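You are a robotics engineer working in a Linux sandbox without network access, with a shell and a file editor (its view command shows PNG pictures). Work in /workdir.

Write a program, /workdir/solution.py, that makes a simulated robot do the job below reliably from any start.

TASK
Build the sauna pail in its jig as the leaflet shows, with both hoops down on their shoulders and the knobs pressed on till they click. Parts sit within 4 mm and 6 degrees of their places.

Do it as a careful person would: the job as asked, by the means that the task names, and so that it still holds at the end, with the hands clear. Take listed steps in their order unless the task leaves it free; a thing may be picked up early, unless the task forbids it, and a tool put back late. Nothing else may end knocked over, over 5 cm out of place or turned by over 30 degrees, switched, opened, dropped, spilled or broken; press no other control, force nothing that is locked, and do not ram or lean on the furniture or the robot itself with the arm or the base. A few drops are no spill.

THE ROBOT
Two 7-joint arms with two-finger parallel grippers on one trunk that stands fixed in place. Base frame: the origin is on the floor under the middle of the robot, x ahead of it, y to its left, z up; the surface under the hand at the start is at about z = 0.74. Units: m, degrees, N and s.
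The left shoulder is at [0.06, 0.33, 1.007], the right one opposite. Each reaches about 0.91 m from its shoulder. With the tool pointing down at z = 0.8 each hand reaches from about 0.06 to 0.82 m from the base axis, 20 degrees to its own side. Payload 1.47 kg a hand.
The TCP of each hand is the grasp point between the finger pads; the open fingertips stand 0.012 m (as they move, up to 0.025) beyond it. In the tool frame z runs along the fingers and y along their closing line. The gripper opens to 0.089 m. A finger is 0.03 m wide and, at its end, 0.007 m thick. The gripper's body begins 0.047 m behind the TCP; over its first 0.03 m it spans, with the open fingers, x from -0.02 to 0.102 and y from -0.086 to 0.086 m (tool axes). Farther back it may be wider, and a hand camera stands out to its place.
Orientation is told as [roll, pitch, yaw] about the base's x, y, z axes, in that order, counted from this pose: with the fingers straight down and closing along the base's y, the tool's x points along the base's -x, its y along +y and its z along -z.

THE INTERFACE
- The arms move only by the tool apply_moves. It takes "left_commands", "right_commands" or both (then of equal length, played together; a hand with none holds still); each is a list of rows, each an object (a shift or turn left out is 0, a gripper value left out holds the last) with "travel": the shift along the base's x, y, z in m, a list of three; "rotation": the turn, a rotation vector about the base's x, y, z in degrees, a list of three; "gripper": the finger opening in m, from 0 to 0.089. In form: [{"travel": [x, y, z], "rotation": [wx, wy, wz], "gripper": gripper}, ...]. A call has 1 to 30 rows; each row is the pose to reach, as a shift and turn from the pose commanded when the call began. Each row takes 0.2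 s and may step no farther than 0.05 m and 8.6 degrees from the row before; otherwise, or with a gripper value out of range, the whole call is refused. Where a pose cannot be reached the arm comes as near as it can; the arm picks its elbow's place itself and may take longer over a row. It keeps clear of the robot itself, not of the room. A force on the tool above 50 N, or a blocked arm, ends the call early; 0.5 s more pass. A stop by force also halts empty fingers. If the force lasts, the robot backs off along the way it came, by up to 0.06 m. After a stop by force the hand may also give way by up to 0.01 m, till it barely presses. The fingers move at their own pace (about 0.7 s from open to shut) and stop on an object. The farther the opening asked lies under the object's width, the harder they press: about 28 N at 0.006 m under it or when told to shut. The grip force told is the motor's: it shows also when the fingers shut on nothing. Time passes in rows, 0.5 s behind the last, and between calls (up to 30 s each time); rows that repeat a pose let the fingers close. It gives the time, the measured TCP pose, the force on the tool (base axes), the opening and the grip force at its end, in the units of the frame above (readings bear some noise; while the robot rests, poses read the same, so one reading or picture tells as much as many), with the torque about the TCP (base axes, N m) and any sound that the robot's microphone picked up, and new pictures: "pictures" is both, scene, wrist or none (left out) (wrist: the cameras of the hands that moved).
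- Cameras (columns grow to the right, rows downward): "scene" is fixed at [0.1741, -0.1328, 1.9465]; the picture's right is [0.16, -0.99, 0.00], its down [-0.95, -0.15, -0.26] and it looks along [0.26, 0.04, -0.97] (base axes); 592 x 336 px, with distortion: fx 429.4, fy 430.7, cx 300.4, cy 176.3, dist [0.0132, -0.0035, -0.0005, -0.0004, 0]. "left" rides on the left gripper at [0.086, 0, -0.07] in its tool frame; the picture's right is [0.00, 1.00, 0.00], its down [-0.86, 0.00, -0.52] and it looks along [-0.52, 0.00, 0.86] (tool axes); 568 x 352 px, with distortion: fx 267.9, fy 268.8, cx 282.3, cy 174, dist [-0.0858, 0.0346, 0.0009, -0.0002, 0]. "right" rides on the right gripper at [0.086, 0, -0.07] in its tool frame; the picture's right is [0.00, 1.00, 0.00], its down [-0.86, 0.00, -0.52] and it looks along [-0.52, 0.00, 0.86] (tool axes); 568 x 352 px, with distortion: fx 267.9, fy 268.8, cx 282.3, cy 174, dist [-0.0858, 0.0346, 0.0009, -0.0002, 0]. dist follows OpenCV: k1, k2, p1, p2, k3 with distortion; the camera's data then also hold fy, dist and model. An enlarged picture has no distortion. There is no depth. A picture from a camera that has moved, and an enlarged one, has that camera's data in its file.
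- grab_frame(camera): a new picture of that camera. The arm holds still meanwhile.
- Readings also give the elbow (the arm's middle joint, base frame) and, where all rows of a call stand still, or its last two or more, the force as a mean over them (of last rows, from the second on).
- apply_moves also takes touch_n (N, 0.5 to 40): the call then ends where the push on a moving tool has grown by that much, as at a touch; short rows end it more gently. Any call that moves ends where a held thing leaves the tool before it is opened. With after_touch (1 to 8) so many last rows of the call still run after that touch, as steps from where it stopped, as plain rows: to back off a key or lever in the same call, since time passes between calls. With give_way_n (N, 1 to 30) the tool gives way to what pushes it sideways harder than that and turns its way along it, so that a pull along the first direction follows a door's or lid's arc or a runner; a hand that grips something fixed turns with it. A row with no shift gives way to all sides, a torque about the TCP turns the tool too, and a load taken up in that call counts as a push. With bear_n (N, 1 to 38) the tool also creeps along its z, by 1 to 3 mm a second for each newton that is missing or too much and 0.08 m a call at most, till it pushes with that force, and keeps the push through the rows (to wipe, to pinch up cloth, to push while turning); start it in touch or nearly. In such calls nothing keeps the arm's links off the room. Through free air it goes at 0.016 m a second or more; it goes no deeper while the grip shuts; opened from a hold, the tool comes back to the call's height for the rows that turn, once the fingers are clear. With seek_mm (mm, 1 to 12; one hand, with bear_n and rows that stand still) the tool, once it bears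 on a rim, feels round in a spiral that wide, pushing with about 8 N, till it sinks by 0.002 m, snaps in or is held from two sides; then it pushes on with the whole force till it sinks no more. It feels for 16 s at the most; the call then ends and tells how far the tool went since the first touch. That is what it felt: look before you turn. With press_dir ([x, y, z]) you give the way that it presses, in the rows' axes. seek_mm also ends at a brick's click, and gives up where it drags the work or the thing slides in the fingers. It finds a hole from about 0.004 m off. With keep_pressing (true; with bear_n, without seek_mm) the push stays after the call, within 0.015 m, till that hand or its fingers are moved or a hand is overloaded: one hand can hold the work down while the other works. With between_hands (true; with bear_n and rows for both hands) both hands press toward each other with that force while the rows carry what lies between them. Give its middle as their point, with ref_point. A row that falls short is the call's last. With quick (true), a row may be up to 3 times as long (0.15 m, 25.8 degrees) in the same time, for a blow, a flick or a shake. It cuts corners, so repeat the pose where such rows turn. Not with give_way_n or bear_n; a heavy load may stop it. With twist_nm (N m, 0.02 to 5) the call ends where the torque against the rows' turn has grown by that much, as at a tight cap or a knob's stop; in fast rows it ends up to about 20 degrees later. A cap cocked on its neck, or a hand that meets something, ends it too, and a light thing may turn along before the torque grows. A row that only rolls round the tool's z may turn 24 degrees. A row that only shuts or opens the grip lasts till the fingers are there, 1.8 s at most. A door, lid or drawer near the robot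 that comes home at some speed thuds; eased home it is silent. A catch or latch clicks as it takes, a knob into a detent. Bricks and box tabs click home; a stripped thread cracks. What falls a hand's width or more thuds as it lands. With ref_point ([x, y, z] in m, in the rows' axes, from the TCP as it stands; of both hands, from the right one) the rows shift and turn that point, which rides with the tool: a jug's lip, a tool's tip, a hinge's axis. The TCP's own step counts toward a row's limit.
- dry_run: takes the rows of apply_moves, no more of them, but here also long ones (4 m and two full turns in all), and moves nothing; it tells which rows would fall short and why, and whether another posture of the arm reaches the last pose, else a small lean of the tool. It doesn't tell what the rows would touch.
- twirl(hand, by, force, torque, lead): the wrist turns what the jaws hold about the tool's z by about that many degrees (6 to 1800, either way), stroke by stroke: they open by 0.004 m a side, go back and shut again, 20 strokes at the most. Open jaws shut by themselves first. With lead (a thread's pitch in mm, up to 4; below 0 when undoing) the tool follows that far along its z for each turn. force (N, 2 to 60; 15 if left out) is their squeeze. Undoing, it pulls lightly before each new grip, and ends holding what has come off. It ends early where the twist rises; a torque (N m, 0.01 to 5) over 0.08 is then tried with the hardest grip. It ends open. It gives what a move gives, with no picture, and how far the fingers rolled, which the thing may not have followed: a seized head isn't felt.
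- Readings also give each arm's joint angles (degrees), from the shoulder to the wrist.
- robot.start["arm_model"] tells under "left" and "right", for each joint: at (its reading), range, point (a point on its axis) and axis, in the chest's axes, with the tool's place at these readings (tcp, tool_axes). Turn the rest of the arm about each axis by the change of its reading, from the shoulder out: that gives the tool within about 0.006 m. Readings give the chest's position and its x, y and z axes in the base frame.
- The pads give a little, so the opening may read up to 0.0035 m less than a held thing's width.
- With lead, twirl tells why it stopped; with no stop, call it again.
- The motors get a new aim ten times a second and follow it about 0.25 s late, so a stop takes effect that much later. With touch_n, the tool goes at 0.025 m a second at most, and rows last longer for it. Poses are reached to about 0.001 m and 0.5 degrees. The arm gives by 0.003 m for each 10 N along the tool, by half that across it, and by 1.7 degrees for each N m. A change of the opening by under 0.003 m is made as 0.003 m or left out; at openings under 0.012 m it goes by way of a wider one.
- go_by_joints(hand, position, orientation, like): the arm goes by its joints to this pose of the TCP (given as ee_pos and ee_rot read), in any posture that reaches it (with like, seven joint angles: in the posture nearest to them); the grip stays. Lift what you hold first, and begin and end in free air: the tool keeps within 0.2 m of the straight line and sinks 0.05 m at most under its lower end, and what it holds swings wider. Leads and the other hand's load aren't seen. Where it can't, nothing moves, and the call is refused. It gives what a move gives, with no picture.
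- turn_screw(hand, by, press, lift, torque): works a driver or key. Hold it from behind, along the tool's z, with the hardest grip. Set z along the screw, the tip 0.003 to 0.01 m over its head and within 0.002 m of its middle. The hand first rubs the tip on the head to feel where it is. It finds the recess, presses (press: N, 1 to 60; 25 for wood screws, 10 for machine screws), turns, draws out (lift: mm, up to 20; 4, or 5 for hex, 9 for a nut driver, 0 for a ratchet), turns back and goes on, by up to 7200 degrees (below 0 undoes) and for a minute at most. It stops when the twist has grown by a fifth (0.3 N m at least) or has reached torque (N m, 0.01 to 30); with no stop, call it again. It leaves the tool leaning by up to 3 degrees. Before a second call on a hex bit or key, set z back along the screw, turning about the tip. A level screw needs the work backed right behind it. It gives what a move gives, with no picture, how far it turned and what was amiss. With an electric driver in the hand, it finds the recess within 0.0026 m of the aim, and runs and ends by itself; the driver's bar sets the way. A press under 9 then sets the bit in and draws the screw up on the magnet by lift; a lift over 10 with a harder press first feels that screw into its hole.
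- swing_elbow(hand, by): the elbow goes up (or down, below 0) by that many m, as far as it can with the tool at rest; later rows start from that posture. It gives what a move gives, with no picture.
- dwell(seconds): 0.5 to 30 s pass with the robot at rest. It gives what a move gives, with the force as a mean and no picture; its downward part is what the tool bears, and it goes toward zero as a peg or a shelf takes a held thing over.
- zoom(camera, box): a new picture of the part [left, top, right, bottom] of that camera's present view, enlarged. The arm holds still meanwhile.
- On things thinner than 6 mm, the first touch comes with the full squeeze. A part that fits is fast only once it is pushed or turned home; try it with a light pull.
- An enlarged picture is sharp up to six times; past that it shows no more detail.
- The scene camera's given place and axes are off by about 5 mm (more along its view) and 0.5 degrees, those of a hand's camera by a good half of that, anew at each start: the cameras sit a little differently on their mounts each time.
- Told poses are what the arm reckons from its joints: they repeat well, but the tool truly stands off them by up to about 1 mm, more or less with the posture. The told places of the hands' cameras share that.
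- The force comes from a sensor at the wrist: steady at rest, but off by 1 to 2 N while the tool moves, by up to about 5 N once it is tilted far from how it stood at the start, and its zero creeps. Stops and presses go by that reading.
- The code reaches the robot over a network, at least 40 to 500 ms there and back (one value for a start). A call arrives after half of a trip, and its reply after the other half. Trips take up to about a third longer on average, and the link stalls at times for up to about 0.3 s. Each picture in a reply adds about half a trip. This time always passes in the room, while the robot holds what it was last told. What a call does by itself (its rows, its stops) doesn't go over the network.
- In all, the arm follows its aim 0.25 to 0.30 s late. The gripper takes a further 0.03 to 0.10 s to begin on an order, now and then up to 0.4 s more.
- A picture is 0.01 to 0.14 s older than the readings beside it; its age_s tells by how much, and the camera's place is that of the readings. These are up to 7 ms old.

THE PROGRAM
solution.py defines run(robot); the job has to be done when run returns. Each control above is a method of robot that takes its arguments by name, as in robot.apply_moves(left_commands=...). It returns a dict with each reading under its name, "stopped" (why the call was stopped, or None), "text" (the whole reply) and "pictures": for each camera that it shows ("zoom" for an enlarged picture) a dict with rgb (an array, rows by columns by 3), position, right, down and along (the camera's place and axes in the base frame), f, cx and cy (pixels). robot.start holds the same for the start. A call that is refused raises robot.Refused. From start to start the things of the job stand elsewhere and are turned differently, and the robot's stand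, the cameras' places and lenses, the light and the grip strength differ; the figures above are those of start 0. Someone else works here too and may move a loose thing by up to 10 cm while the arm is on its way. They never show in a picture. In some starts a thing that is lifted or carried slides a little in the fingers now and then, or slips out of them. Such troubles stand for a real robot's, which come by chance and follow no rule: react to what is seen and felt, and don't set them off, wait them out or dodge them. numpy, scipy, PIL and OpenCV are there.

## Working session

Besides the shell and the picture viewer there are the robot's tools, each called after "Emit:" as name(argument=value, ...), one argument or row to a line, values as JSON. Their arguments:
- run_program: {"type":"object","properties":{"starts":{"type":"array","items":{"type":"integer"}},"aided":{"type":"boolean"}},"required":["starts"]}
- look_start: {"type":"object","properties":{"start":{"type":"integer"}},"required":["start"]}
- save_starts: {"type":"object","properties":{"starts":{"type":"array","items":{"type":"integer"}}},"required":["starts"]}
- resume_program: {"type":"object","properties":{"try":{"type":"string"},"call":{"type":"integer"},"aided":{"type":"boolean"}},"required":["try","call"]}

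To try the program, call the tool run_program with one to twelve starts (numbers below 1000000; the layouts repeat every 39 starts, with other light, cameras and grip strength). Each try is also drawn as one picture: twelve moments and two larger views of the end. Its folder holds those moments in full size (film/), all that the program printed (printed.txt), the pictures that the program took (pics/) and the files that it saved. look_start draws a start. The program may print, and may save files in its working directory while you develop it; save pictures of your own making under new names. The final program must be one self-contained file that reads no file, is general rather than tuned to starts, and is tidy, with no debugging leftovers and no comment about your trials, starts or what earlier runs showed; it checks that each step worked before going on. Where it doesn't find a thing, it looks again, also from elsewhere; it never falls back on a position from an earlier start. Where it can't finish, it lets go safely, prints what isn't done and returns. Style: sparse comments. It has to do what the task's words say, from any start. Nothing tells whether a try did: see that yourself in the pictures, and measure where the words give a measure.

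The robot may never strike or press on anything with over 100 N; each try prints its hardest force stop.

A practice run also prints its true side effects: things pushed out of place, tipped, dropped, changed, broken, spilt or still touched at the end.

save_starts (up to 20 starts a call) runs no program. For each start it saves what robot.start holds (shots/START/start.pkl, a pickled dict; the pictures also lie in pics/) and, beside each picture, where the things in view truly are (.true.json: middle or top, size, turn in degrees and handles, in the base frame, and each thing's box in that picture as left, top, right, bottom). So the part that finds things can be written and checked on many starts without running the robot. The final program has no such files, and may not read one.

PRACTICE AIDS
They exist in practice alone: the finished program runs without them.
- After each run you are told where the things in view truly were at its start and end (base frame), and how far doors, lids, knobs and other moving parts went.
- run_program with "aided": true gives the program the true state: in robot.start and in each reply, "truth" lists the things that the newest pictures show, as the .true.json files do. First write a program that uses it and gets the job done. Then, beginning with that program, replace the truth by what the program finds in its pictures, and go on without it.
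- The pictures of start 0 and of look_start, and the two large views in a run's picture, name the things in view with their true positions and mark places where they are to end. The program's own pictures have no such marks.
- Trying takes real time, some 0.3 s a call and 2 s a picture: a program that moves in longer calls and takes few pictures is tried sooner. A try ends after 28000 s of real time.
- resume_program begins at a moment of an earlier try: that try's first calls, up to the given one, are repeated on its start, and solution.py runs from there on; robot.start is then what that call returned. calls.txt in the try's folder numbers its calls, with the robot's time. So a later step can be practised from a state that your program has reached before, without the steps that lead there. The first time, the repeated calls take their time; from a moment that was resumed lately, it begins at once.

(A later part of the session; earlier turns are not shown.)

```bash
cd /workdir && cat src/e_scene.py
```

```text
# ---------------------------------------------------------------- finding things

KIT = {'short': 12, 'tall': 2, 'wide': 1, 'narrow': 1, 'bar': 1, 'knob': 2}
STAVES, HOOPS = ('short', 'tall'), ('wide', 'narrow')
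FREE = (5, 5, 5, 6, 6, 6)
VOXEL = 0.004
HALF_TURNS = (np.eye(3), rz(180), rx(180), ry(180))


def top_view(views, points, colour):
    """The mean odds of a colour at these points, over the views that have them in sight."""
    total, count = np.zeros(points.shape[:-1]).ravel(), 0.05
    for view in views:
        v, u, _, seen = view.pixels(points.reshape(-1, 3))
        total, count = total + view.odds[colour][v, u] / 255 * seen, count + seen
    return (total / count).reshape(points.shape[:-1]).astype(np.float32)


def nearest_views(thing, views, count):
    points = thing.skin()[::20]
    worth = [view.shows(thing, points).mean() * np.sqrt(view.f[0]) / np.linalg.norm(view.T[:3, 3] - thing.middle)
             for view in views]
    return [views[i] for i in np.argsort(worth)[::-1][:count] if worth[i] > 0]


def flipped(thing, R):
    middle = thing.solid.middle
    return Thing(thing.kind, thing.T @ pose(middle - R @ middle, R))


def frame_about(axis):
    """A rotation whose z is this axis and whose x points as far up as it can."""
    y = unit(np.cross(axis, UP) + [1e-6, 0, 0])
    return np.array([np.cross(y, axis), y, axis]).T


def tilt(T):
    return np.degrees(np.arccos(np.clip(T[2, 2], -1, 1)))


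def levelled(T):
    return pose(T[:3, 3], rz(heading(T[:2, 0] + [T[1, 1], -T[0, 1]])))


def fits(thing, place, within=3.0):
    """Whether a part sits in a place of the pail, to so many mm; a hoop's whole rim has to be down."""
    T, middle = inv(place) @ thing.T, thing.solid.middle
    off = np.linalg.norm(put(T, middle) - middle) / MM
    if thing.kind in HOOPS:
        return off < within and T[2, 3] / MM + HOOP_RADIUS[thing.kind] * np.radians(tilt(T)) < within + 0.5
    yaw = 0 if thing.kind == 'knob' else wrap(heading(T[:, 0]), 180 if thing.kind == 'bar' else 360)
    return off < within and max(tilt(T), abs(yaw)) < 1.5 * within


class Scene:
    """Where the jig, the racks, the leaflet, the table and the parts are."""

    def __init__(self):
        self.outline = None
        self.fixtures, self.built, self.loose = [], [], []
        self.random = np.random.default_rng(1)

    @property
    def things(self):
        return self.fixtures + self.built + self.loose

    @property
    def jig(self):
        return self.fixtures[0].T

    @property
    def table(self):
        return self.jig[2, 3]

    def stage(self, views):
        return [view.stage(self.things) for view in views]

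    def find_jig(self, views):
        """A pale disc in a brown ring."""
        points = grid((0.1, 0.95), (-0.6, 0.6), TABLE + 0.029, 0.004)
        r = np.hypot(*np.mgrid[-25:26, -25:26]) * 4
        disc, ring = (np.float32(mask / mask.sum()) for mask in (r < 64, (r > 73) & (r < 98)))
        score = np.minimum(cv2.filter2D(top_view(views, points, PALE), -1, disc),
                           cv2.filter2D(top_view(views, points, BROWN), -1, ring))
        if score.max() < 0.45:
            return False
        self.fixtures = [Thing(kind, pose([*points.reshape(-1, 3)[score.argmax(), :2], TABLE])) for kind in JIG]
        self.fit_jig(views, (12, 8, 5), (), 0)
        return True

    def fit_jig(self, views, reaches, cameras, yaw=3):
        fitted = [thing for thing in self.fixtures if thing.kind in ('base', 'rim', 'rack')]
        quality = refine(fitted, self.stage(views), (10, 10, 0, 0, 0, yaw), reaches, self.jig, cameras, 100)
        self.fixtures[2].T = self.jig
        return quality

    def find_racks(self, views):
        """Long brown blocks near the jig."""
        step, (x, y) = 0.004, self.jig[:2, 3]
        points = grid((x - 0.36, x + 0.36), (y - 0.5, y + 0.5), self.table + 0.02, step)
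        brown = (top_view(views, points, BROWN) - top_view(views, points, FELT))
        brown *= np.linalg.norm(points[..., :2] - (x, y), axis=-1) > 0.108
        cells = np.stack(np.mgrid[-42:43, -42:43], -1) * step
        yaws = np.arange(-90, 90, 2.0)
        masks = [(np.abs(cells @ rz(yaw)[:2, :2]) < SOLIDS['rack'].corners.max(0)[:2]).all(-1) for yaw in yaws]
        scores = np.array([cv2.filter2D(brown, -1, np.float32(mask / mask.sum()), borderType=0) for mask in masks])
        scores *= np.minimum(1, self.inset(points) / 0.03).clip(0)
        for _ in range(2):
            k, i, j = np.unravel_index(scores.argmax(), scores.shape)
            T = pose([*points[i, j, :2], self.table], rz(yaws[k]))
            if scores[k, i, j] > 0.25:
                racks = [Thing('rack', T @ pose([slide, 0, 0])) for slide in (0, -0.008, 0.008)]
                fits = [refine([rack], self.stage(views), (6, 6, 0, 0, 0, 3), (6, 3, 2)) for rack in racks]
                self.fixtures.append(racks[np.argmax(fits)])
            scores[:, (np.abs(put(inv(T), points)[..., :2]) < (0.3, 0.06)).all(-1)] = 0

    def find_heading(self, views):
        """The base's corners give the jig's heading up to a stave's width; the racks along it tell which one holds."""
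        base = self.fixtures[0]
        rough = [heading(thing.T[:, 0]) for thing in self.fixtures if thing.kind == 'rack'] or [0.0]
        turned = [Thing('base', pose(base.T[:3, 3], rz(np.mean(rough) + yaw))) for yaw in np.arange(-12, 13, 4.0)]
        fits = [refine([thing], self.stage(views), (0.5, 0.5, 0, 0, 0, 3), (2, 1.5), thing.T) for thing in turned]
        yaw = np.mean(rough) + wrap(heading(turned[np.argmax(fits)].T[:, 0]) - np.mean(rough), PITCH)
        self.fixtures[:3] = [Thing(kind, pose(base.T[:3, 3], rz(yaw))) for kind in JIG]

    def find_table(self, views):
        points = grid((0.0, 1.3), (-1.2, 1.2), self.table, 0.008)
        felt = ndimage.binary_opening(top_view(views, points, FELT) > 0.62, iterations=2)
        labels, _ = ndimage.label(felt)
        abreast = np.abs(put(inv(self.jig), points)[..., 0]) < 0.1
        sizes = np.bincount(labels[abreast & felt])
        spots = put(inv(self.jig), points[np.isin(labels, np.flatnonzero(sizes > 0.1 * sizes.max()))])
        low, high = np.percentile(spots[:, :2], [0.3, 99.7], axis=0)
        self.outline = low, high

    def inset(self, points):
        """How far inside the table's edge these points are."""
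        spots = put(inv(self.jig), points)[..., :2]
        return np.minimum(spots - self.outline[0], self.outline[1] - spots).min(-1)

    def find_leaflet(self, views):
        """A leaning white sheet beyond the jig."""
        s, t = (a.ravel() for a in np.meshgrid(np.arange(-0.17, 0.6, 0.06), np.arange(-0.27, 0.28, 0.02)))
        points = s[:, None] * SOLIDS['leaflet'].corners[4] * [1, 0, 1] + t[:, None] * [0, 1, 0]
        points[:, 2] = np.maximum(points[:, 2], 0)
        sign = np.where((s > 0) & (np.abs(t) < 0.214), 1.0, -1.5)
        best = self.jig @ pose([0.26, 0, 0])
        for dx, dy, yaw in ((0.02, 0.04, 0), (0.005, 0.01, 4), (0.002, 0.003, 1)):
            poses = [best @ pose([i * dx, j * dy, 0], rz(k * yaw))
                     for i, j, k in itertools.product(range(-5, 6), range(-5, 6), range(-2, 3) if yaw else [0])]
            best = poses[(top_view(views, np.array([put(T, points) for T in poses]), PAPER) @ sign).argmax()]
        self.fixtures.append(Thing('leaflet', best))

    def evidence(self, view):
        """Per pixel, how much better a pale, red or dark thing would account for it than the staged things do."""
        expected = np.array([thing.solid.colour for thing in view.staged] + [FELT], np.uint8)[view.label]
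        expected[(view.label < 0) & (self.inset(self.ground(view)) < 0)] = PAPER
        odds = view.odds * np.float32(1 / 255)
        fitting = [odds[FELT], odds[PALE], odds[BROWN] + 0.3 * odds[DARK], odds[RED], odds[DARK] + odds[RED],
                   odds[PAPER] + odds[FELT] + 0.5 * (odds[PALE] + odds[RED] + odds[DARK])]
        fit = np.max([cv2.dilate(np.uint8(expected == c), None) * fitting[c] for c in range(6)], 0)
        fit = np.maximum(fit, odds[FELT])
        gains = [np.log((mine + 0.05) / (fit + 0.05))
                 for mine in (odds[PALE], cv2.dilate(odds[RED], None), odds[DARK] + 0.3 * odds[RED])]
        return {colour: np.minimum(gain, 2 * gain) for colour, gain in zip((PALE, RED, DARK), gains)}

    def changed(self, view):
        """What in this view isn't as it was thought to be, if anything."""
        view.stage(self.things)
        felt, usable = view.odds[FELT] > 128, ~view.blind & (view.rgb[..., 2] < 235)
        for index, thing in enumerate(view.staged):
            shown = (cv2.erode(np.uint8(view.label == index), None) > 0) & usable
            if thing in self.loose and shown.sum() > (200 if thing.kind in HOOPS else 40) and felt[shown].mean() > 0.6:
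                return f'a {thing.kind} is gone'
        bare = cv2.erode(np.uint8((view.label < 0) & usable & (self.inset(self.ground(view)) > 0.02)), None, iterations=4)
        leaflet = self.fixtures[-1].T
        bare &= put(inv(leaflet), self.ground(view))[..., 0] < -0.03
        strange = cv2.erode(bare & np.uint8(view.odds[PALE] // 2 + view.odds[RED] // 2 > 100), None)
        return 'something has turned up' if strange.sum() > 150 else None

    def ground(self, view):
        """Where each pixel's ray meets the table's plane."""
        x, y = view.rays((0, 0), view.size)
        ray = np.stack(np.broadcast_arrays(x, y, np.float32(1)), -1) @ view.T[:3, :3].T.astype(np.float32)
        return view.T[:3, 3] + ray * ((self.table - view.T[2, 3]) / np.minimum(ray[..., 2:], -1e-3))

    def volumes(self, views):
        """The mean evidence for each colour in a grid of voxels over the table."""
        origin, shape = self.jig[:3, 3] + [-0.34, -0.66, VOXEL / 2], (175, 330, 52)
        total, count = np.zeros((shape[2], *shape[:2], 3), np.float32), np.full((shape[2], *shape[:2]), 1.5, np.float32)
        i, j = np.indices(shape[:2], np.float32)
        for view in self.stage(views):
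            limit = np.where(view.blind, 0, np.minimum(view.depth, 9)).astype(np.float32)
            view.gains = self.evidence(view)
            layers = cv2.merge([*view.gains.values(), limit])
            K = np.array([[view.f[0], 0, view.c[0]], [0, view.f[1], view.c[1]], [0, 0, 1]])
            P = K @ inv(view.T)[:3]
            for k in range(shape[2]):
                H = np.c_[P[:, 1] * VOXEL, P[:, 0] * VOXEL, P @ [*origin + UP * k * VOXEL, 1]]
                layer = cv2.warpPerspective(layers, H, shape[1::-1], flags=cv2.WARP_INVERSE_MAP | cv2.INTER_NEAREST)
                depth = np.float32(H[2, 0]) * j + np.float32(H[2, 1]) * i + np.float32(H[2, 2])
                seen = (depth > 0.05) & (depth < layer[..., 3])
                total[k] += layer[..., :3] * seen[..., None]
                count[k] += seen
        return {colour: Volume(origin, (total[..., n] / count).transpose(1, 2, 0))
                for n, colour in enumerate((PALE, RED, DARK))}

    def missing(self):
        kinds = [thing.kind for thing in self.built + self.loose]
        return [kind for kind, count in KIT.items() for _ in range(count - kinds.count(kind))]

    def find_parts(self, views):
        """Adds the parts that these views show and that aren't known yet, then reconsiders the doubtful ones."""
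        known, tried = list(self.loose), []
        for _ in range(3):
            before = len(self.loose)
            for colour, volume in self.volumes(views).items():
                failures = 0
                while failures < 2 + 3 * any(SOLIDS[kind].colour == colour for kind in self.missing()):
                    seed = volume.seed()
                    if seed is None:
                        break
                    if any(colour == c and np.linalg.norm(seed - p) < 0.01 for c, p in tried):
                        continue
                    thing = self.part_at(seed, [k for k in KIT if SOLIDS[k].colour == colour], volume, views)
                    if thing:
                        volume.clear(thing)
                        self.loose.append(thing)
                        self.stage(views)
                    else:
                        failures += 1
                        tried.append((colour, seed))
            for thing in self.loose[before:]:
                if tilt(thing.T) > 1 or thing.quality < 0.3:
                    self.reconsider(thing, views)
            if len(self.loose) == before:
                break
        for kind, count in KIT.items():
            rivals = sorted((t for t in self.loose if t.kind == kind), key=lambda t: -(t in known) - t.quality * t.cover)
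            for thing in rivals[count - sum(t.kind == kind for t in self.built):]:
                print('surplus', thing.kind, thing.middle.round(3), round(tilt(thing.T)), thing.quality, thing.cover)  # DEV
                self.loose.remove(thing)

    def on_jig(self, thing):
        return np.linalg.norm((thing.skin() - self.jig[:3, 3])[:, :2], axis=1).min() < 0.092

    def encircles(self, hoop):
        return np.linalg.norm((hoop.middle - self.jig[:3, 3])[:2]) < 0.015 and hoop.middle[2] < self.table + 0.135

    def cover(self, thing, views):
        """How well the colours in these views bear a part out."""
        for view in views:
            view.gains = self.evidence(view.stage([other for other in self.things if other is not thing]))
        gain, area = np.sum([view.gain(thing) for view in views] + [(0, 1e-9)], 0)
        return gain / area

    def recheck(self, thing, views):
        """Fits a loose part afresh to some close views."""
        self.stage(views)
        thing.quality = self.settle(thing, views, (3, 2, 1))
        thing.cover = self.cover(thing, views)

    def measure_built(self, views, register=True):
        """Fits each part of the pail to the views, and forgets those that they don't show."""
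        for view in self.stage(views) if register else ():
            rim = Thing('rim', self.jig)
            refine([rim], [view.stage([t for t in self.things if t.kind != 'rim'] + [rim])], (1, 1, 0, 0, 0, 0), (2, 1), most=300)
            view.told = self.jig @ inv(rim.T) @ view.told
            view.patches.clear()
        for thing in list(self.built):
            near = nearest_views(thing, self.stage(views), 6)
            starts, leeway = [np.eye(4)], (1.5, 1.5, 4, 3, 3, 1)
            if thing.kind in STAVES:
                starts, leeway = [pose(R=ry(lean)) for lean in (0, 1.4, -1.4)], (0.5, 0.7, 0.7, 1.2, 1.5, 1)
            elif thing.kind in HOOPS:
                starts += [pose(0.007 * UP, turn(rz(yaw) @ [5, 0, 0])) for yaw in range(0, 360, 60)]
            guesses = [Thing(thing.kind, thing.T @ start) for start in starts]
            for view in near:
                view.stage([other for other in self.things if other is not thing])
            for guess in guesses:
                guess.quality = refine([guess], near, leeway, (3, 2, 1), guess.T)
            best = max(guesses, key=lambda guess: guess.quality + 0.02 * (guess is guesses[0]))
            thing.T, thing.quality = best.T, best.quality
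            thing.cover = self.cover(thing, near)
            if thing.cover < -0.5:
                print('dropping', thing.kind, thing.quality, thing.cover)  # DEV
                self.built.remove(thing)
        self.stage(views)

    def part_at(self, seed, kinds, volume, views):
        """The part that best accounts for the evidence around this point, if any does."""
        found = [(*volume.search(kind, volume.guesses(kind, seed, self.table, self.random), self.random), kind)
                 for kind in kinds]
        guesses = []
        for score, T, kind in found:
            if score > max(0.2, 0.7 * max(f[0] for f in found)):
                guesses += [Thing(kind, volume.search(kind, flipped(Thing(kind, T), R).T[None], self.random, 0.4)[1])
                            for R in HALF_TURNS[:4 if kind in STAVES else 1]]
                guesses += self.rest_poses(Thing(kind, T))
        thing = guesses and self.best_of(guesses, views)
        if thing:
            core = put(thing.T, thing.solid.core)
            shared = max((other.solid.distance(put(inv(other.T), core)) < 0).mean() for other in self.things)
            if thing.quality > 0.18 and thing.cover > 0.3 and shared < 0.15 and not self.printed(thing):
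                return thing

    def printed(self, thing):
        """Whether this is only a picture on the leaflet, or something behind it."""
        spots = [put(inv(other.T), thing.middle) for other in self.fixtures if other.kind == 'leaflet']
        return any(x > 0.566 * z - 0.008 and abs(y) < 0.24 for x, y, z in spots)

    def rest_poses(self, thing):
        """The ways that a part near this pose could stand or lie."""
        axis, middle = thing.T[:3, 0 if thing.kind == 'bar' else 2], thing.middle
        if thing.kind == 'bar':
            turns = [frame_about(axis) @ ry(-90) @ rx(roll) for roll in (90, 180)]
        elif thing.kind in STAVES and abs(axis[2]) < 0.9:
            turns = [frame_about(way * axis) @ rz(roll) for way in (1, -1) for roll in (0, 180)]
        else:
            upright = [levelled(flipped(thing, R).T)[:3, :3] for R in HALF_TURNS[2 * (axis[2] < 0):][:2]]
            return [Thing(thing.kind, pose([*(middle - R @ thing.solid.middle)[:2], self.table], R))
                    for R in upright[:1 + (thing.kind in STAVES)]]
        return [Thing(thing.kind, pose(middle - R @ thing.solid.middle, R)) for R in turns]

    def reconsider(self, thing, views):
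        """Tries the other ways that a part could lie, given all the rest."""
        self.loose.remove(thing)
        near = self.stage(nearest_views(thing, views, 8))
        for view in near:
            view.gains = self.evidence(view)
        best = self.best_of([Thing(thing.kind, thing.T)] + self.rest_poses(thing), near)
        if thing.kind in STAVES and tilt(best.T) > 20:
            slides = [Thing(best.kind, best.T @ pose(slide * UP)) for slide in (0, -0.025, -0.012, 0.012, 0.025)]
            best = self.best_of(slides, near)
            best = self.best_of([flipped(best, R @ rz(roll)) for R in HALF_TURNS for roll in (0, 90)], near)
            best = self.best_of([Thing(best.kind, best.T @ pose([x, y, 0])) for x, y in
                                 ((0, 0), (0.007, 0), (-0.007, 0), (0, 0.008), (0, -0.008))], near)
        thing.T, thing.quality, thing.cover = best.T, best.quality, best.cover
        self.loose.append(thing)
        self.stage(views)

    def best_of(self, guesses, views, reaches=(6, 4, 2.5, 1.5)):
        near = nearest_views(guesses[0], views, 8)
        worth = []
        for thing in guesses:
            thing.quality = self.settle(thing, near, reaches)
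            gain, area = np.sum([view.gain(thing) for view in near] + [(0, 1e-9)], 0)
            sunk = self.table - put(thing.T, thing.solid.corners)[:, 2].min()
            thing.cover = gain / area
            likely = 0.5 if thing.kind not in STAVES and tilt(thing.T) > 1 else 0.7 if sunk > 0.004 else 1
            worth.append(likely * thing.quality * max(gain, 0))
        return guesses[np.argmax(worth)]

    def settle(self, thing, views, reaches):
        """Fits a loose part to the views; one that all but stands on the table is stood on it."""
        if thing.kind not in STAVES and thing.T[2, 2] < -0.7:
            thing.T = flipped(thing, rx(180)).T
        standing = tilt(thing.T) < 0.5 and abs(thing.T[2, 3] - self.table) < MM
        quality = refine([thing], views, (5, 5, 0.2, 0, 0, 6) if standing else FREE, reaches)
        if tilt(thing.T) < 2.5 and abs(thing.T[2, 3] - self.table) < 0.004:
            middle, thing.T = thing.middle, levelled(thing.T)
            thing.T[:3, 3] += np.r_[(middle - thing.middle)[:2], self.table - thing.T[2, 3]]
            quality = 1.1 * refine([thing], views, (3, 3, 0.2, 0, 0, 5), reaches[-2:])
        return quality


class Volume:
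    """Evidence for one colour, voxel by voxel."""

    def __init__(self, origin, values):
        self.origin, self.values = origin, np.ascontiguousarray(np.maximum(values, -1.5))
        self.cells = np.argwhere(self.values > 0.5)
        self.density = ndimage.uniform_filter(np.maximum(self.values, 0), 3)[tuple(self.cells.T)]

    def seed(self):
        """The densest spot that hasn't been handed out yet."""
        if len(self.cells) and self.density.max() > 0.3:
            cell = self.cells[self.density.argmax()]
            self.density[np.abs(self.cells - cell).max(1) < 5] = 0
            return self.origin + cell * VOXEL

    def clear(self, thing):
        points = put(inv(thing.T), self.origin + self.cells * VOXEL)
        near = np.flatnonzero(np.linalg.norm(points - thing.solid.middle, axis=1) < thing.solid.radius + 0.02)
        distance = thing.solid.distance(points[near])
        self.density[near[distance < 0.008]] = 0
        self.values[tuple(self.cells[near[distance < 0.003]].T)] = -0.5

    def score(self, points, poses):
        cells = (poses[:, :3, :3] @ points.T + (poses[:, :3, 3] - self.origin)[..., None]) / VOXEL
        cells = np.rint(cells).astype(np.int32).transpose(1, 0, 2)
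        values = self.values.take(np.ravel_multi_index(cells, self.values.shape, mode='clip'))
        return np.where(cells[2] < 0, -1.5, values).mean(1)

    def guesses(self, kind, seed, table, random, n=3000):
        """Poses through the seed: a third standing on the table, a third lying flat, a third any way."""
        core = SOLIDS[kind].core
        poses = np.tile(np.eye(4), (n, 1, 1))
        angles = np.c_[random.choice([0, 90, 180], n), np.full(n, 90 * (kind in STAVES)), random.uniform(0, 360, n)]
        angles[::3, :2] = 0
        angles[1::3, :2] = random.uniform(0, 360, (n // 3, 2)) if kind not in HOOPS else random.normal(0, 8, (n // 3, 2))
        poses[:, :3, :3] = Rotation.from_euler('zyz', angles, degrees=True).as_matrix()
        poses[:, :3, 3] = seed - np.einsum('nij,nj->ni', poses[:, :3, :3], core[random.integers(len(core), size=n)])
        poses[::3, 2, 3] = table
        return poses

    def search(self, kind, poses, random, boldness=1.0):
        """The best score and pose that a random search from these poses finds."""
        solid = SOLIDS[kind]
        scores = self.score(solid.core[::3], poses)
        for size in boldness * np.array([1, 0.8, 0.6, 0.45, 0.3, 0.2, 0.15]):
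            parents = np.repeat(poses[np.argsort(scores)[-10:]], 40 if len(poses) > 1 else 400, 0)
            steps = np.tile(np.eye(4), (len(parents), 1, 1))
            angles = random.normal(0, size, (len(parents), 3)) * ([8, 8, 25] if kind in STAVES else [8, 6, 8])
            steps[:, :3, :3] = Rotation.from_rotvec(angles, degrees=True).as_matrix()
            steps[:, :3, 3] = random.normal(0, 0.006 * size, (len(parents), 3))
            steps[:, :3, 3] += solid.middle - steps[:, :3, :3] @ solid.middle
            steps[::40] = np.eye(4)
            poses = parents @ steps
            scores = self.score(solid.core, poses)
        return scores.max(), poses[scores.argmax()]
```

```bash
cd /workdir && cat src/f_rig.py src/g_plan.py
```

```text
# ---------------------------------------------------------------- robot

class Rig:
    """The robot's controls, in terms of 4x4 tool poses."""

    def __init__(self, robot):
        self.robot, self.now = robot, robot.start
        self.arm = {hand: Arm(robot.start, hand) for hand in HANDS}
        self.cameras = {name: Camera(name) for name in HANDS}

    def tool(self, hand):
        R = Rotation.from_euler('xyz', self.now[hand + '_ee_rot'], degrees=True).as_matrix()
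        return pose(self.now[hand + '_ee_pos'], R @ DOWN)

    def joints(self, hand):
        return np.array(self.now[hand + '_joint angles'])

    def opening(self, hand):
        return self.now[hand + '_grip_width']

    def force(self, hand):
        return np.array(self.now.get(hand + '_mean force') or self.now[hand + '_ft_force'])

    def clicked(self):
        return any(sound in str(self.now.get('heard')) for sound in ('snap', 'click'))

    def rest(self, seconds=0.5):
        self.now = self.robot.dwell(seconds=seconds)

    def play(self, hand, poses, grip=None, **options):
        """One call of rows through these poses; tells why it stopped early, if it did."""
        start = self.tool(hand)
        rows = [{'travel': (T[:3, 3] - start[:3, 3]).tolist(), 'rotation': rotvec(T[:3, :3] @ start[:3, :3].T).tolist()}
                for T in poses]
        if grip is not None:
            rows[0]['gripper'] = float(np.clip(grip, 0, 0.089))
        self.now = self.robot.apply_moves(**{hand + '_commands': rows}, **options)
        return self.now['stopped']

    def move(self, hand, *corners, step=0.03, **options):
        """Straight from corner to corner, with a pause at each so that none is cut."""
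        poses, last = [], self.tool(hand)
        for T in corners:
            if gap(last, T)[0] > 0.002 or T is corners[-1]:
                poses += polyline([last, T], step, 7.0)[1:] + [T] * (T is not corners[-1] and step > 0.01)
                last = T
        for first in range(0, len(poses), 30):
            stopped = self.play(hand, poses[first:first + 30], **options)
            if stopped:
                return stopped

    def go(self, hand, *corners, **options):
        stopped = self.move(hand, *corners, **options)
        if stopped or gap(self.tool(hand), corners[-1])[0] > 0.006:
            raise Mishap(stopped or 'the arm fell short')

    def arrive(self, hand, T, **options):
        """Goes to a pose and corrects what is left over."""
        self.go(hand, T, T.copy(), **options)
        distance, angle = gap(self.tool(hand), T)
        if distance > 0.5 * MM or angle > 0.35:
            self.go(hand, T, T.copy())

    def grip(self, hand, opening):
        self.play(hand, [self.tool(hand)], grip=opening)

    def swing(self, hand, T, q):
        angles = Rotation.from_matrix(T[:3, :3] @ DOWN).as_euler('xyz', degrees=True)
        try:
            self.now = self.robot.go_by_joints(hand=hand, position=T[:3, 3].tolist(), orientation=angles.tolist(),
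                                               like=np.asarray(q).tolist())
        except self.robot.Refused as refusal:
            return str(refusal)
        return self.now['stopped']

    def view(self, name, picture):
        return View(picture, self.cameras[name], self.tool(name), self.opening(name))

    def picture(self, name, points=None, most=6.0):
        """A new view; with points, enlarged to what they span."""
        camera = self.cameras[name]
        if points is not None:
            uv = camera.raw_pixels(self.tool(name), points)
            low, high = np.maximum(uv.min(0) - 8, 0), np.minimum(uv.max(0) + 8, camera.size)
            half = camera.size / 2 * max(((high - low) / camera.size).max(), 1 / most)
            if half[0] < 0.42 * camera.size[0]:
                middle = np.clip((low + high) / 2, half, camera.size - half)
                box = np.r_[middle - half, middle + half].round().astype(int).tolist()
                return self.view(name, self.robot.zoom(camera=name, box=box)['pictures']['zoom'])
        return self.view(name, self.robot.grab_frame(camera=name)['pictures'][name])


def polyline(corners, step, degrees):
    poses = [corners[0]]
    for A, B in zip(corners, corners[1:]):
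        distance, angle = gap(A, B)
        n = int(np.ceil(max(distance / step, angle / degrees, 1e-6)))
        poses += [blend(A, B, (i + 1) / n) for i in range(n)]
    return poses


def aimed(eye, target, roll):
    """The tool pose that puts its camera at the eye, looking at the target."""
    along = unit(np.asarray(target) - eye)
    right = unit(np.cross(UP, along + [1e-4, 0, 0]))
    right = unit(right - along * (right @ along))
    return pose(eye, np.array([right, np.cross(along, right), along]).T @ rz(roll)) @ inv(MOUNT)


# ---------------------------------------------------------------- planning

CEILING = TABLE + 0.26      # above this, nothing on the table is in the way
STAND_OFF = 0.05
ELBOW_ROOM = 0.13


class Grasp:
    """A tool pose in a part's frame. Only a final grasp will do for fitting the part."""

    def __init__(self, tip, direction, closing, width, cost=0.0, final=False):
        self.width, self.cost, self.final = width * MM, cost, final
        self.opening = self.width + 0.014
        R = np.array([np.cross(closing, direction), closing, direction]).T
        self.T = pose(np.array(tip) * MM - fingertip(self.width) * R[:, 2], R)

    def holds(self, opening):
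        return max(self.width - 0.004, 0.001) < opening < self.width + 0.004


def stave_grasps(kind):
    lean, centre, width = ry(-LEAN), (2.6, 0, 113.5), 11.6
    if kind == 'tall':
        lean, centre, width = np.eye(3), (PEG_X, 0, 162), 9.0
    for side, angle in itertools.product((1, -1), (0, 5, -5, 10, -10, 20, -20, 32, -32, 45, -45, 60, -60, 80, -80)):
        direction = lean @ rx(angle) @ -UP
        tip = centre + 11.5 * direction - [0, 9 * np.sin(np.radians(angle)), 0]
        yield Grasp(tip, direction, side * lean[:, 0], width, abs(angle) / 25, abs(angle) < 40)
    for z, inner, outer, width in ((72, -2.0, 12.3, 35.6), (106, -3.0, 8.5, 33.9), (42, -1.2, 13.7, 36.2)):
        for side, way, angle in itertools.product((1, -1), (1, -1), (42, 54, 70, 90, 115)):
            direction = ry(-LEAN) @ rx(way * angle) @ -UP
            tip = [(inner + outer) / 2, 0, z] + 3 * direction
            yield Grasp(tip, direction, side * ry(-LEAN)[:, 0], outer - inner, 2.5 + (z != 72))
        for side, way, angle in itertools.product((1, -1), (1, -1), (15, 30, 42, 54, 70, 90, 110, 130)):
            direction = ry(way * angle) @ -UP
            corner = 15.5 * abs(direction[2])
            x = inner + 1.6 + corner if way > 0 else outer + 0.7 - corner
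            x = x if angle > 20 else outer - 2
            slide = (outer - 2 - x) / np.tan(np.radians(way * angle)) if 20 < angle else 0
            if angle > 20 or z > 100:
                yield Grasp((x, 0, z - slide), direction, (0, side, 0), width, 2 + (z != 72))


def part_grasps(kind):
    if kind in STAVES:
        return list(stave_grasps(kind))
    if kind in HOOPS:
        return [Grasp((HOOP_RADIUS[kind] - 0.7, 0, 7), -UP, (side, 0, 0), 3.6, 0, True) for side in (1, -1)]
    slides, half = ((0, 20, -20), 15.5) if kind == 'bar' else ((0,), 12)
    return [Grasp((x, 0, 2.5 + half * abs(np.sin(np.radians(angle)))), ry(angle) @ -UP, (0, 1, 0), 22,
                  abs(x) / 30 + abs(angle) / 10, True) for x in slides for angle in (0, 12, -12, 25, -25)]


def hoop_presses(kind):
    """The shut fingers on a hoop's edge, leaning away from the staves."""
    for side, lean in itertools.product((1, -1), (15, 25)):
        edge = [HOOP_RADIUS[kind] - 2.3, 0, HOOP_HEIGHT + 1]
        yield Grasp(edge + ry(lean) @ [15.5, 0, 0], ry(lean) @ -UP, (0, side, 0), 0)


GRASPS = {kind: part_grasps(kind) for kind in KIT}
PRESSES = {kind: list(hoop_presses(kind)) for kind in HOOPS}


def alike(kind, T):
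    """The poses in which a part looks the same."""
    return [T @ pose(R=rz(yaw)) for yaw in range(0, 360, {'short': 360, 'tall': 360, 'bar': 180}.get(kind, 20))]


class Obstacles:
    """Points on the things around, each with the gap that should be kept from it and the overlap that it bears."""

    def __init__(self, scene, things):
        self.table, rows = scene.table, [np.zeros((0, 5))]
        for thing in things:
            if thing in scene.built:
                want, give = 0.002, 0.002 if thing.kind == 'short' else 0.0012
            elif thing.kind == 'leaflet':
                want, give = 0.02, -0.002
            elif thing.kind in STAVES and tilt(thing.T) < 60:
                want, give = 0.009, -0.001
            else:
                want, give = 0.003, 0.0
            points = thing.skin()
            rows.append(np.c_[points, np.tile([want, give], (len(points), 1))])
        rows = np.concatenate(rows)
        self.rows = rows[np.argsort(rows[:, 2])]

    def room(self, solid, poses):
        """One where the solid is well clear in all these poses, zero or less where it touches."""
        room = 1.0
        for T in poses:
            corners = put(T, solid.corners)
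            low, high = corners.min(0) - 0.015, corners.max(0) + 0.015
            rows = self.rows[np.searchsorted(self.rows[:, 2], low[2]):]
            rows = rows[(rows[:, 0] > low[0]) & (rows[:, 0] < high[0]) & (rows[:, 1] > low[1]) & (rows[:, 1] < high[1])]
            if len(rows):
                room = min(room, ((solid.distance(put(inv(T), rows[:, :3])) + rows[:, 4]) / rows[:, 3]).min())
        return room

    def clear_of_arm(self, arm, q):
        _, joints, _ = arm.forward(q)
        points = np.r_[spread(joints[0, 3], joints[0, 4], 0.03), spread(joints[0, 4], joints[0, 6], 0.03)]
        rows = self.rows[np.searchsorted(self.rows[:, 2], points[:, 2].min() - 0.075):, :3]
        return points[:, 2].min() > self.table + 0.09 and not (len(rows) and cKDTree(points).query(rows)[0].min() < 0.075)


def lowest(T, solid):
    return put(T, solid.corners)[:, 2].min()


def roomiest(lanes, measure, enough=1.0):
    best = 0.0, None
    for lane in lanes:
        room = min(measure(lane[0]), enough)
        best = (room, lane) if room > best[0] else best
        if room > 0.9 * enough:
            break
    return best


class Visit:
    """A hand at a part: the ways from there to free air, with and without the part, and the postures at their ends."""

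    def __init__(self, hand, grasp, spot, q, cost):
        self.hand, self.grasp, self.spot, self.q, self.cost = hand, grasp, spot, q, cost
        self.tool = spot @ grasp.T
        self.empty = self.loaded = None
        self.checked = False


class Planner:
    """Finds grasps and stops on the way for the scene as it is now."""

    def __init__(self, arms, scene, shun=None):
        self.arms, self.scene, self.shun = arms, scene, shun
        self.visited, self.obstacles = {}, {}

    def around(self, thing, loose_only=False):
        if (thing, loose_only) not in self.obstacles:
            others = [t for t in self.scene.things if t is not thing and not (loose_only and t not in self.scene.loose)]
            self.obstacles[thing, loose_only] = Obstacles(self.scene, others)
        return self.obstacles[thing, loose_only]

    def apart(self, hand, T):
        """By how much the gripper keeps clear of both arms' columns."""
        corners = put(T, gripper(0.05).corners)
        return min(np.linalg.norm((corners - arm.point[0])[:, :2], axis=1).min() - (0.125 if name == hand else 0.19)
                   for name, arm in self.arms.items())

    def lanes(self, hand, corners, q, drop):
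        """Ways on from these tool poses, up and toward the shoulder, until what hangs by `drop` clears the ceiling."""
        arm, T = self.arms[hand], corners[-1]
        wrist = T[:3, 3] - 0.247 * T[:3, 2] - arm.point[0]
        rise, radius = max(CEILING + drop - T[2, 3], 0), np.linalg.norm(wrist[:2])
        straight = np.clip(np.sqrt(max(0.708 ** 2 - radius ** 2, 0)) - wrist[2], 0, rise)
        end = np.clip(radius, 0.3, np.sqrt(max(0.67 ** 2 - (wrist[2] + rise) ** 2, 0.09)))
        for swerve in np.radians((0, 22, -22, 42, -42) if end < radius - 0.02 else (0,)):
            if end > radius * abs(np.sin(swerve)):
                pull = np.sqrt(end ** 2 - (radius * np.sin(swerve)) ** 2) - radius * np.cos(swerve)
                aside = pull * rz(np.degrees(swerve)) @ unit(wrist * [1, 1, 0])
                way = corners + [shifted(T, straight * UP), shifted(T, aside + rise * UP)]
                postures, ok = arm.inverse(np.array(way), q)
                if ok.all() and arm.slack(postures).min() > 7 and min(self.apart(hand, T) for T in way) > -0.005:
                    yield way, postures[-1]

    def visits(self, hand, thing, spot, grasps):
        """For each grasp that the hand can take on the part at this spot, its visits."""
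        key = hand, thing, spot.tobytes()
        known = self.visited.setdefault(key, {})
        new = [grasp for grasp in grasps if grasp not in known]
        known.update({grasp: [] for grasp in new})
        options = [(grasp, T) for grasp in new for T in alike(thing.kind, spot)
                   if (T @ grasp.T)[2, 2] < -0.42 and lowest(T @ grasp.T, gripper(grasp.width)) > self.scene.table - 0.001]
        if options:
            arm, obstacles = self.arms[hand], self.around(thing)
            tools = np.array([T @ grasp.T for grasp, T in options])
            for (grasp, T), tool, q, ok in zip(options, tools, *arm.postures(tools)):
                if ok and arm.slack(q) > 9 and abs(q[5]) > 12 and self.apart(hand, tool) > 0:
                    room = min(obstacles.room(gripper(opening), [tool]) for opening in (grasp.opening, grasp.width))
                    if room > 0:
                        strain = max(0, 45 - q[3]) / 15 + max(0, 20 - arm.slack(q)) / 10 + 2 * (1 + tool[2, 2])
                        strain += max(0, 1 - self.apart(hand, tool) / 0.05)
                        known[grasp].append(Visit(hand, grasp, T, q, 6 * (1 - room) ** 2 + strain))
        return {grasp: known[grasp] for grasp in grasps if known[grasp]}

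    def passable(self, visit, thing):
        """Works out a visit's lanes, and what their narrowness adds to its cost."""
        if not visit.checked:
            visit.checked = True
            tool, grasp, obstacles = visit.tool, visit.grasp, self.around(thing)
            loose, held = self.around(thing, loose_only=True), inv(grasp.T)
            touching = max(0, 0.4 - loose.room(thing.solid, [visit.spot]))

            def empty_room(corners):
                return obstacles.room(gripper(grasp.opening), polyline(corners, 0.012, 9))

            def loaded_room(corners):
                rising, leaving = polyline(corners[:3], 0.012, 9)[1:], polyline(corners[2:], 0.012, 9)[1:]
                return min(obstacles.room(gripper(grasp.width), rising + leaving),
                           obstacles.room(thing.solid, [T @ held for T in leaving]),
                           loose.room(thing.solid, [T @ held for T in rising]) + touching)

            hang = tool[2, 3] - lowest(tool, gripper(grasp.opening))
            lanes = self.lanes(visit.hand, [tool, tool @ pose(-STAND_OFF * UP)], visit.q, hang)
            room, visit.empty = roomiest(lanes, empty_room)
            if room > 0 and obstacles.clear_of_arm(self.arms[visit.hand], visit.q):
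                hang = max(hang, tool[2, 3] - lowest(visit.spot, thing.solid))
                lanes = self.lanes(visit.hand, [tool, shifted(tool, 0.03 * UP)], visit.q, hang)
                room, visit.loaded = roomiest(lanes, loaded_room, room)
            visit.cost += 3 * (1 - room) ** 2 if visit.loaded else np.inf
        return visit.cost < np.inf

    def transfer(self, thing, start, spot, final):
        """The best way to carry a part from one pose to another in one grasp: cost, pick and place."""
        options = []
        for hand in HANDS:
            picks = self.visits(hand, thing, start, [g for g in GRASPS[thing.kind] if g.final or not final])
            for grasp, places in self.visits(hand, thing, spot, list(picks)).items():
                options += [(grasp.cost + a.cost + b.cost, a, b) for a in picks[grasp] for b in places]
        best = None
        for cost, a, b in sorted(options, key=lambda option: option[0]):
            if cost == np.inf or best and cost > best[0] - 0.3:
                break
            if self.passable(b, thing) and self.passable(a, thing):
                cost = a.grasp.cost + a.cost + b.cost
                best = (cost, a, b) if not best or cost < best[0] else best
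        return best

    def slots(self, thing):
        """Free slots in the racks, for a stave to stand in."""
        spots = [rack.T @ pose([x * MM, 0, RACK_FLOOR * MM], rz(yaw)) @ pose([-0.0085, 0, 0])
                 for rack in self.scene.fixtures if rack.kind == 'rack' and thing.kind in STAVES
                 for x in RACK_SLOTS for yaw in (0, 180)]
        return [T for T in spots if self.around(thing, loose_only=True).room(thing.solid, [T]) >= 1]

    def clearings(self, thing):
        """Free places on the table, for a part to lie in; first those that both hands reach well."""
        scene, spots = self.scene, []
        points = put(scene.jig, grid((-0.2, 0.25), (-0.62, 0.63), 0.0, 0.02).reshape(-1, 3))
        free = cKDTree(self.around(thing).rows[:, :2]).query(points[:, :2], distance_upper_bound=0.2)[0]
        free = np.minimum(free, scene.inset(points) + 0.015) * (np.linalg.norm(points - scene.jig[:3, 3], axis=1) > 0.12)
        reach = np.array([np.linalg.norm((points - arm.point[0])[:, :2], axis=1) for arm in self.arms.values()])
        worth = np.minimum(free, thing.solid.radius + 0.04) - 0.2 * np.maximum(reach.max(0) - 0.58, 0)
        worth[(free < 0.035) | (reach.min(0) < 0.27)] = -1
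        turns = [ry(-88.4), ry(93.5), ry(90) @ rz(102.9), ry(90) @ rz(-102.9)] if thing.kind in STAVES else [np.eye(3)]
        while worth.max() > -1 and len(spots) < 100:
            point = points[worth.argmax()]
            worth[np.linalg.norm(points - point, axis=1) < 0.07] = -1
            for R, yaw in itertools.product(turns, range(0, {'bar': 180, 'short': 360, 'tall': 360}.get(thing.kind, 1), 45)):
                T = pose(point - rz(yaw) @ R @ thing.solid.middle, rz(yaw) @ R)
                T[2, 3] += scene.table - lowest(T, thing.solid)
                if scene.inset(put(T, thing.solid.corners)).min() > 0.01 and self.around(thing).room(thing.solid, [T]) >= 1:
                    spots.append(T)
        return spots

    def route(self, thing, start, goals, stops):
        """The first transfer of a way to one of the goals with this many stops; with no goals, to any stop."""
        if stops == 0:
            ways = [self.transfer(thing, start, goal, True) for goal in goals]
            return min(filter(None, ways), key=lambda way: way[0], default=None)
        upright = thing.kind in STAVES and stops == 1
        best, tried = None, 0
        for spot in self.slots(thing) if upright else self.clearings(thing):
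            if self.shun and cKDTree(self.shun.skin()).query(put(spot, thing.solid.corners))[0].min() < ELBOW_ROOM:
                continue
            way = self.transfer(thing, start, spot, False)
            if way and (not best or way[0] < best[0]):
                rest = self.route(thing, spot, goals, stops - 1) if goals else (0,)
                if rest and (not best or way[0] + rest[0] < best[0]):
                    best = (way[0] + rest[0], *way[1:])
            tried += bool(best)
            if tried > 12 and not upright:
                break
        return best

    def choose(self, things, goals):
        """Of these parts the one that is easiest to bring nearer to a goal, with its pick and place."""
        options = []
        if things and goals:
            finals = [grasp for grasp in GRASPS[things[0].kind] if grasp.final]
            goals = [goal for goal in goals if any(
                self.passable(visit, thing) for hand in HANDS for thing in things[:2]
                for visits in self.visits(hand, thing, goal, finals).values() for visit in visits)]
            if not goals:
                return None
        for stops in range(0 if goals else 1, 3):
            for thing in things:
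                way = self.route(thing, thing.T, goals, stops)
                if way:
                    options.append((way[0] + 5 * stops + 10 * max(0, 0.3 - thing.quality), stops, thing, *way[1:]))
                if stops and options and min(option[0] for option in options) < 5 * stops + 5:
                    break
            if options and min(option[0] for option in options) < 5 * stops + 9:
                break
        return min(options, key=lambda option: option[0])[1:] if options else None
```

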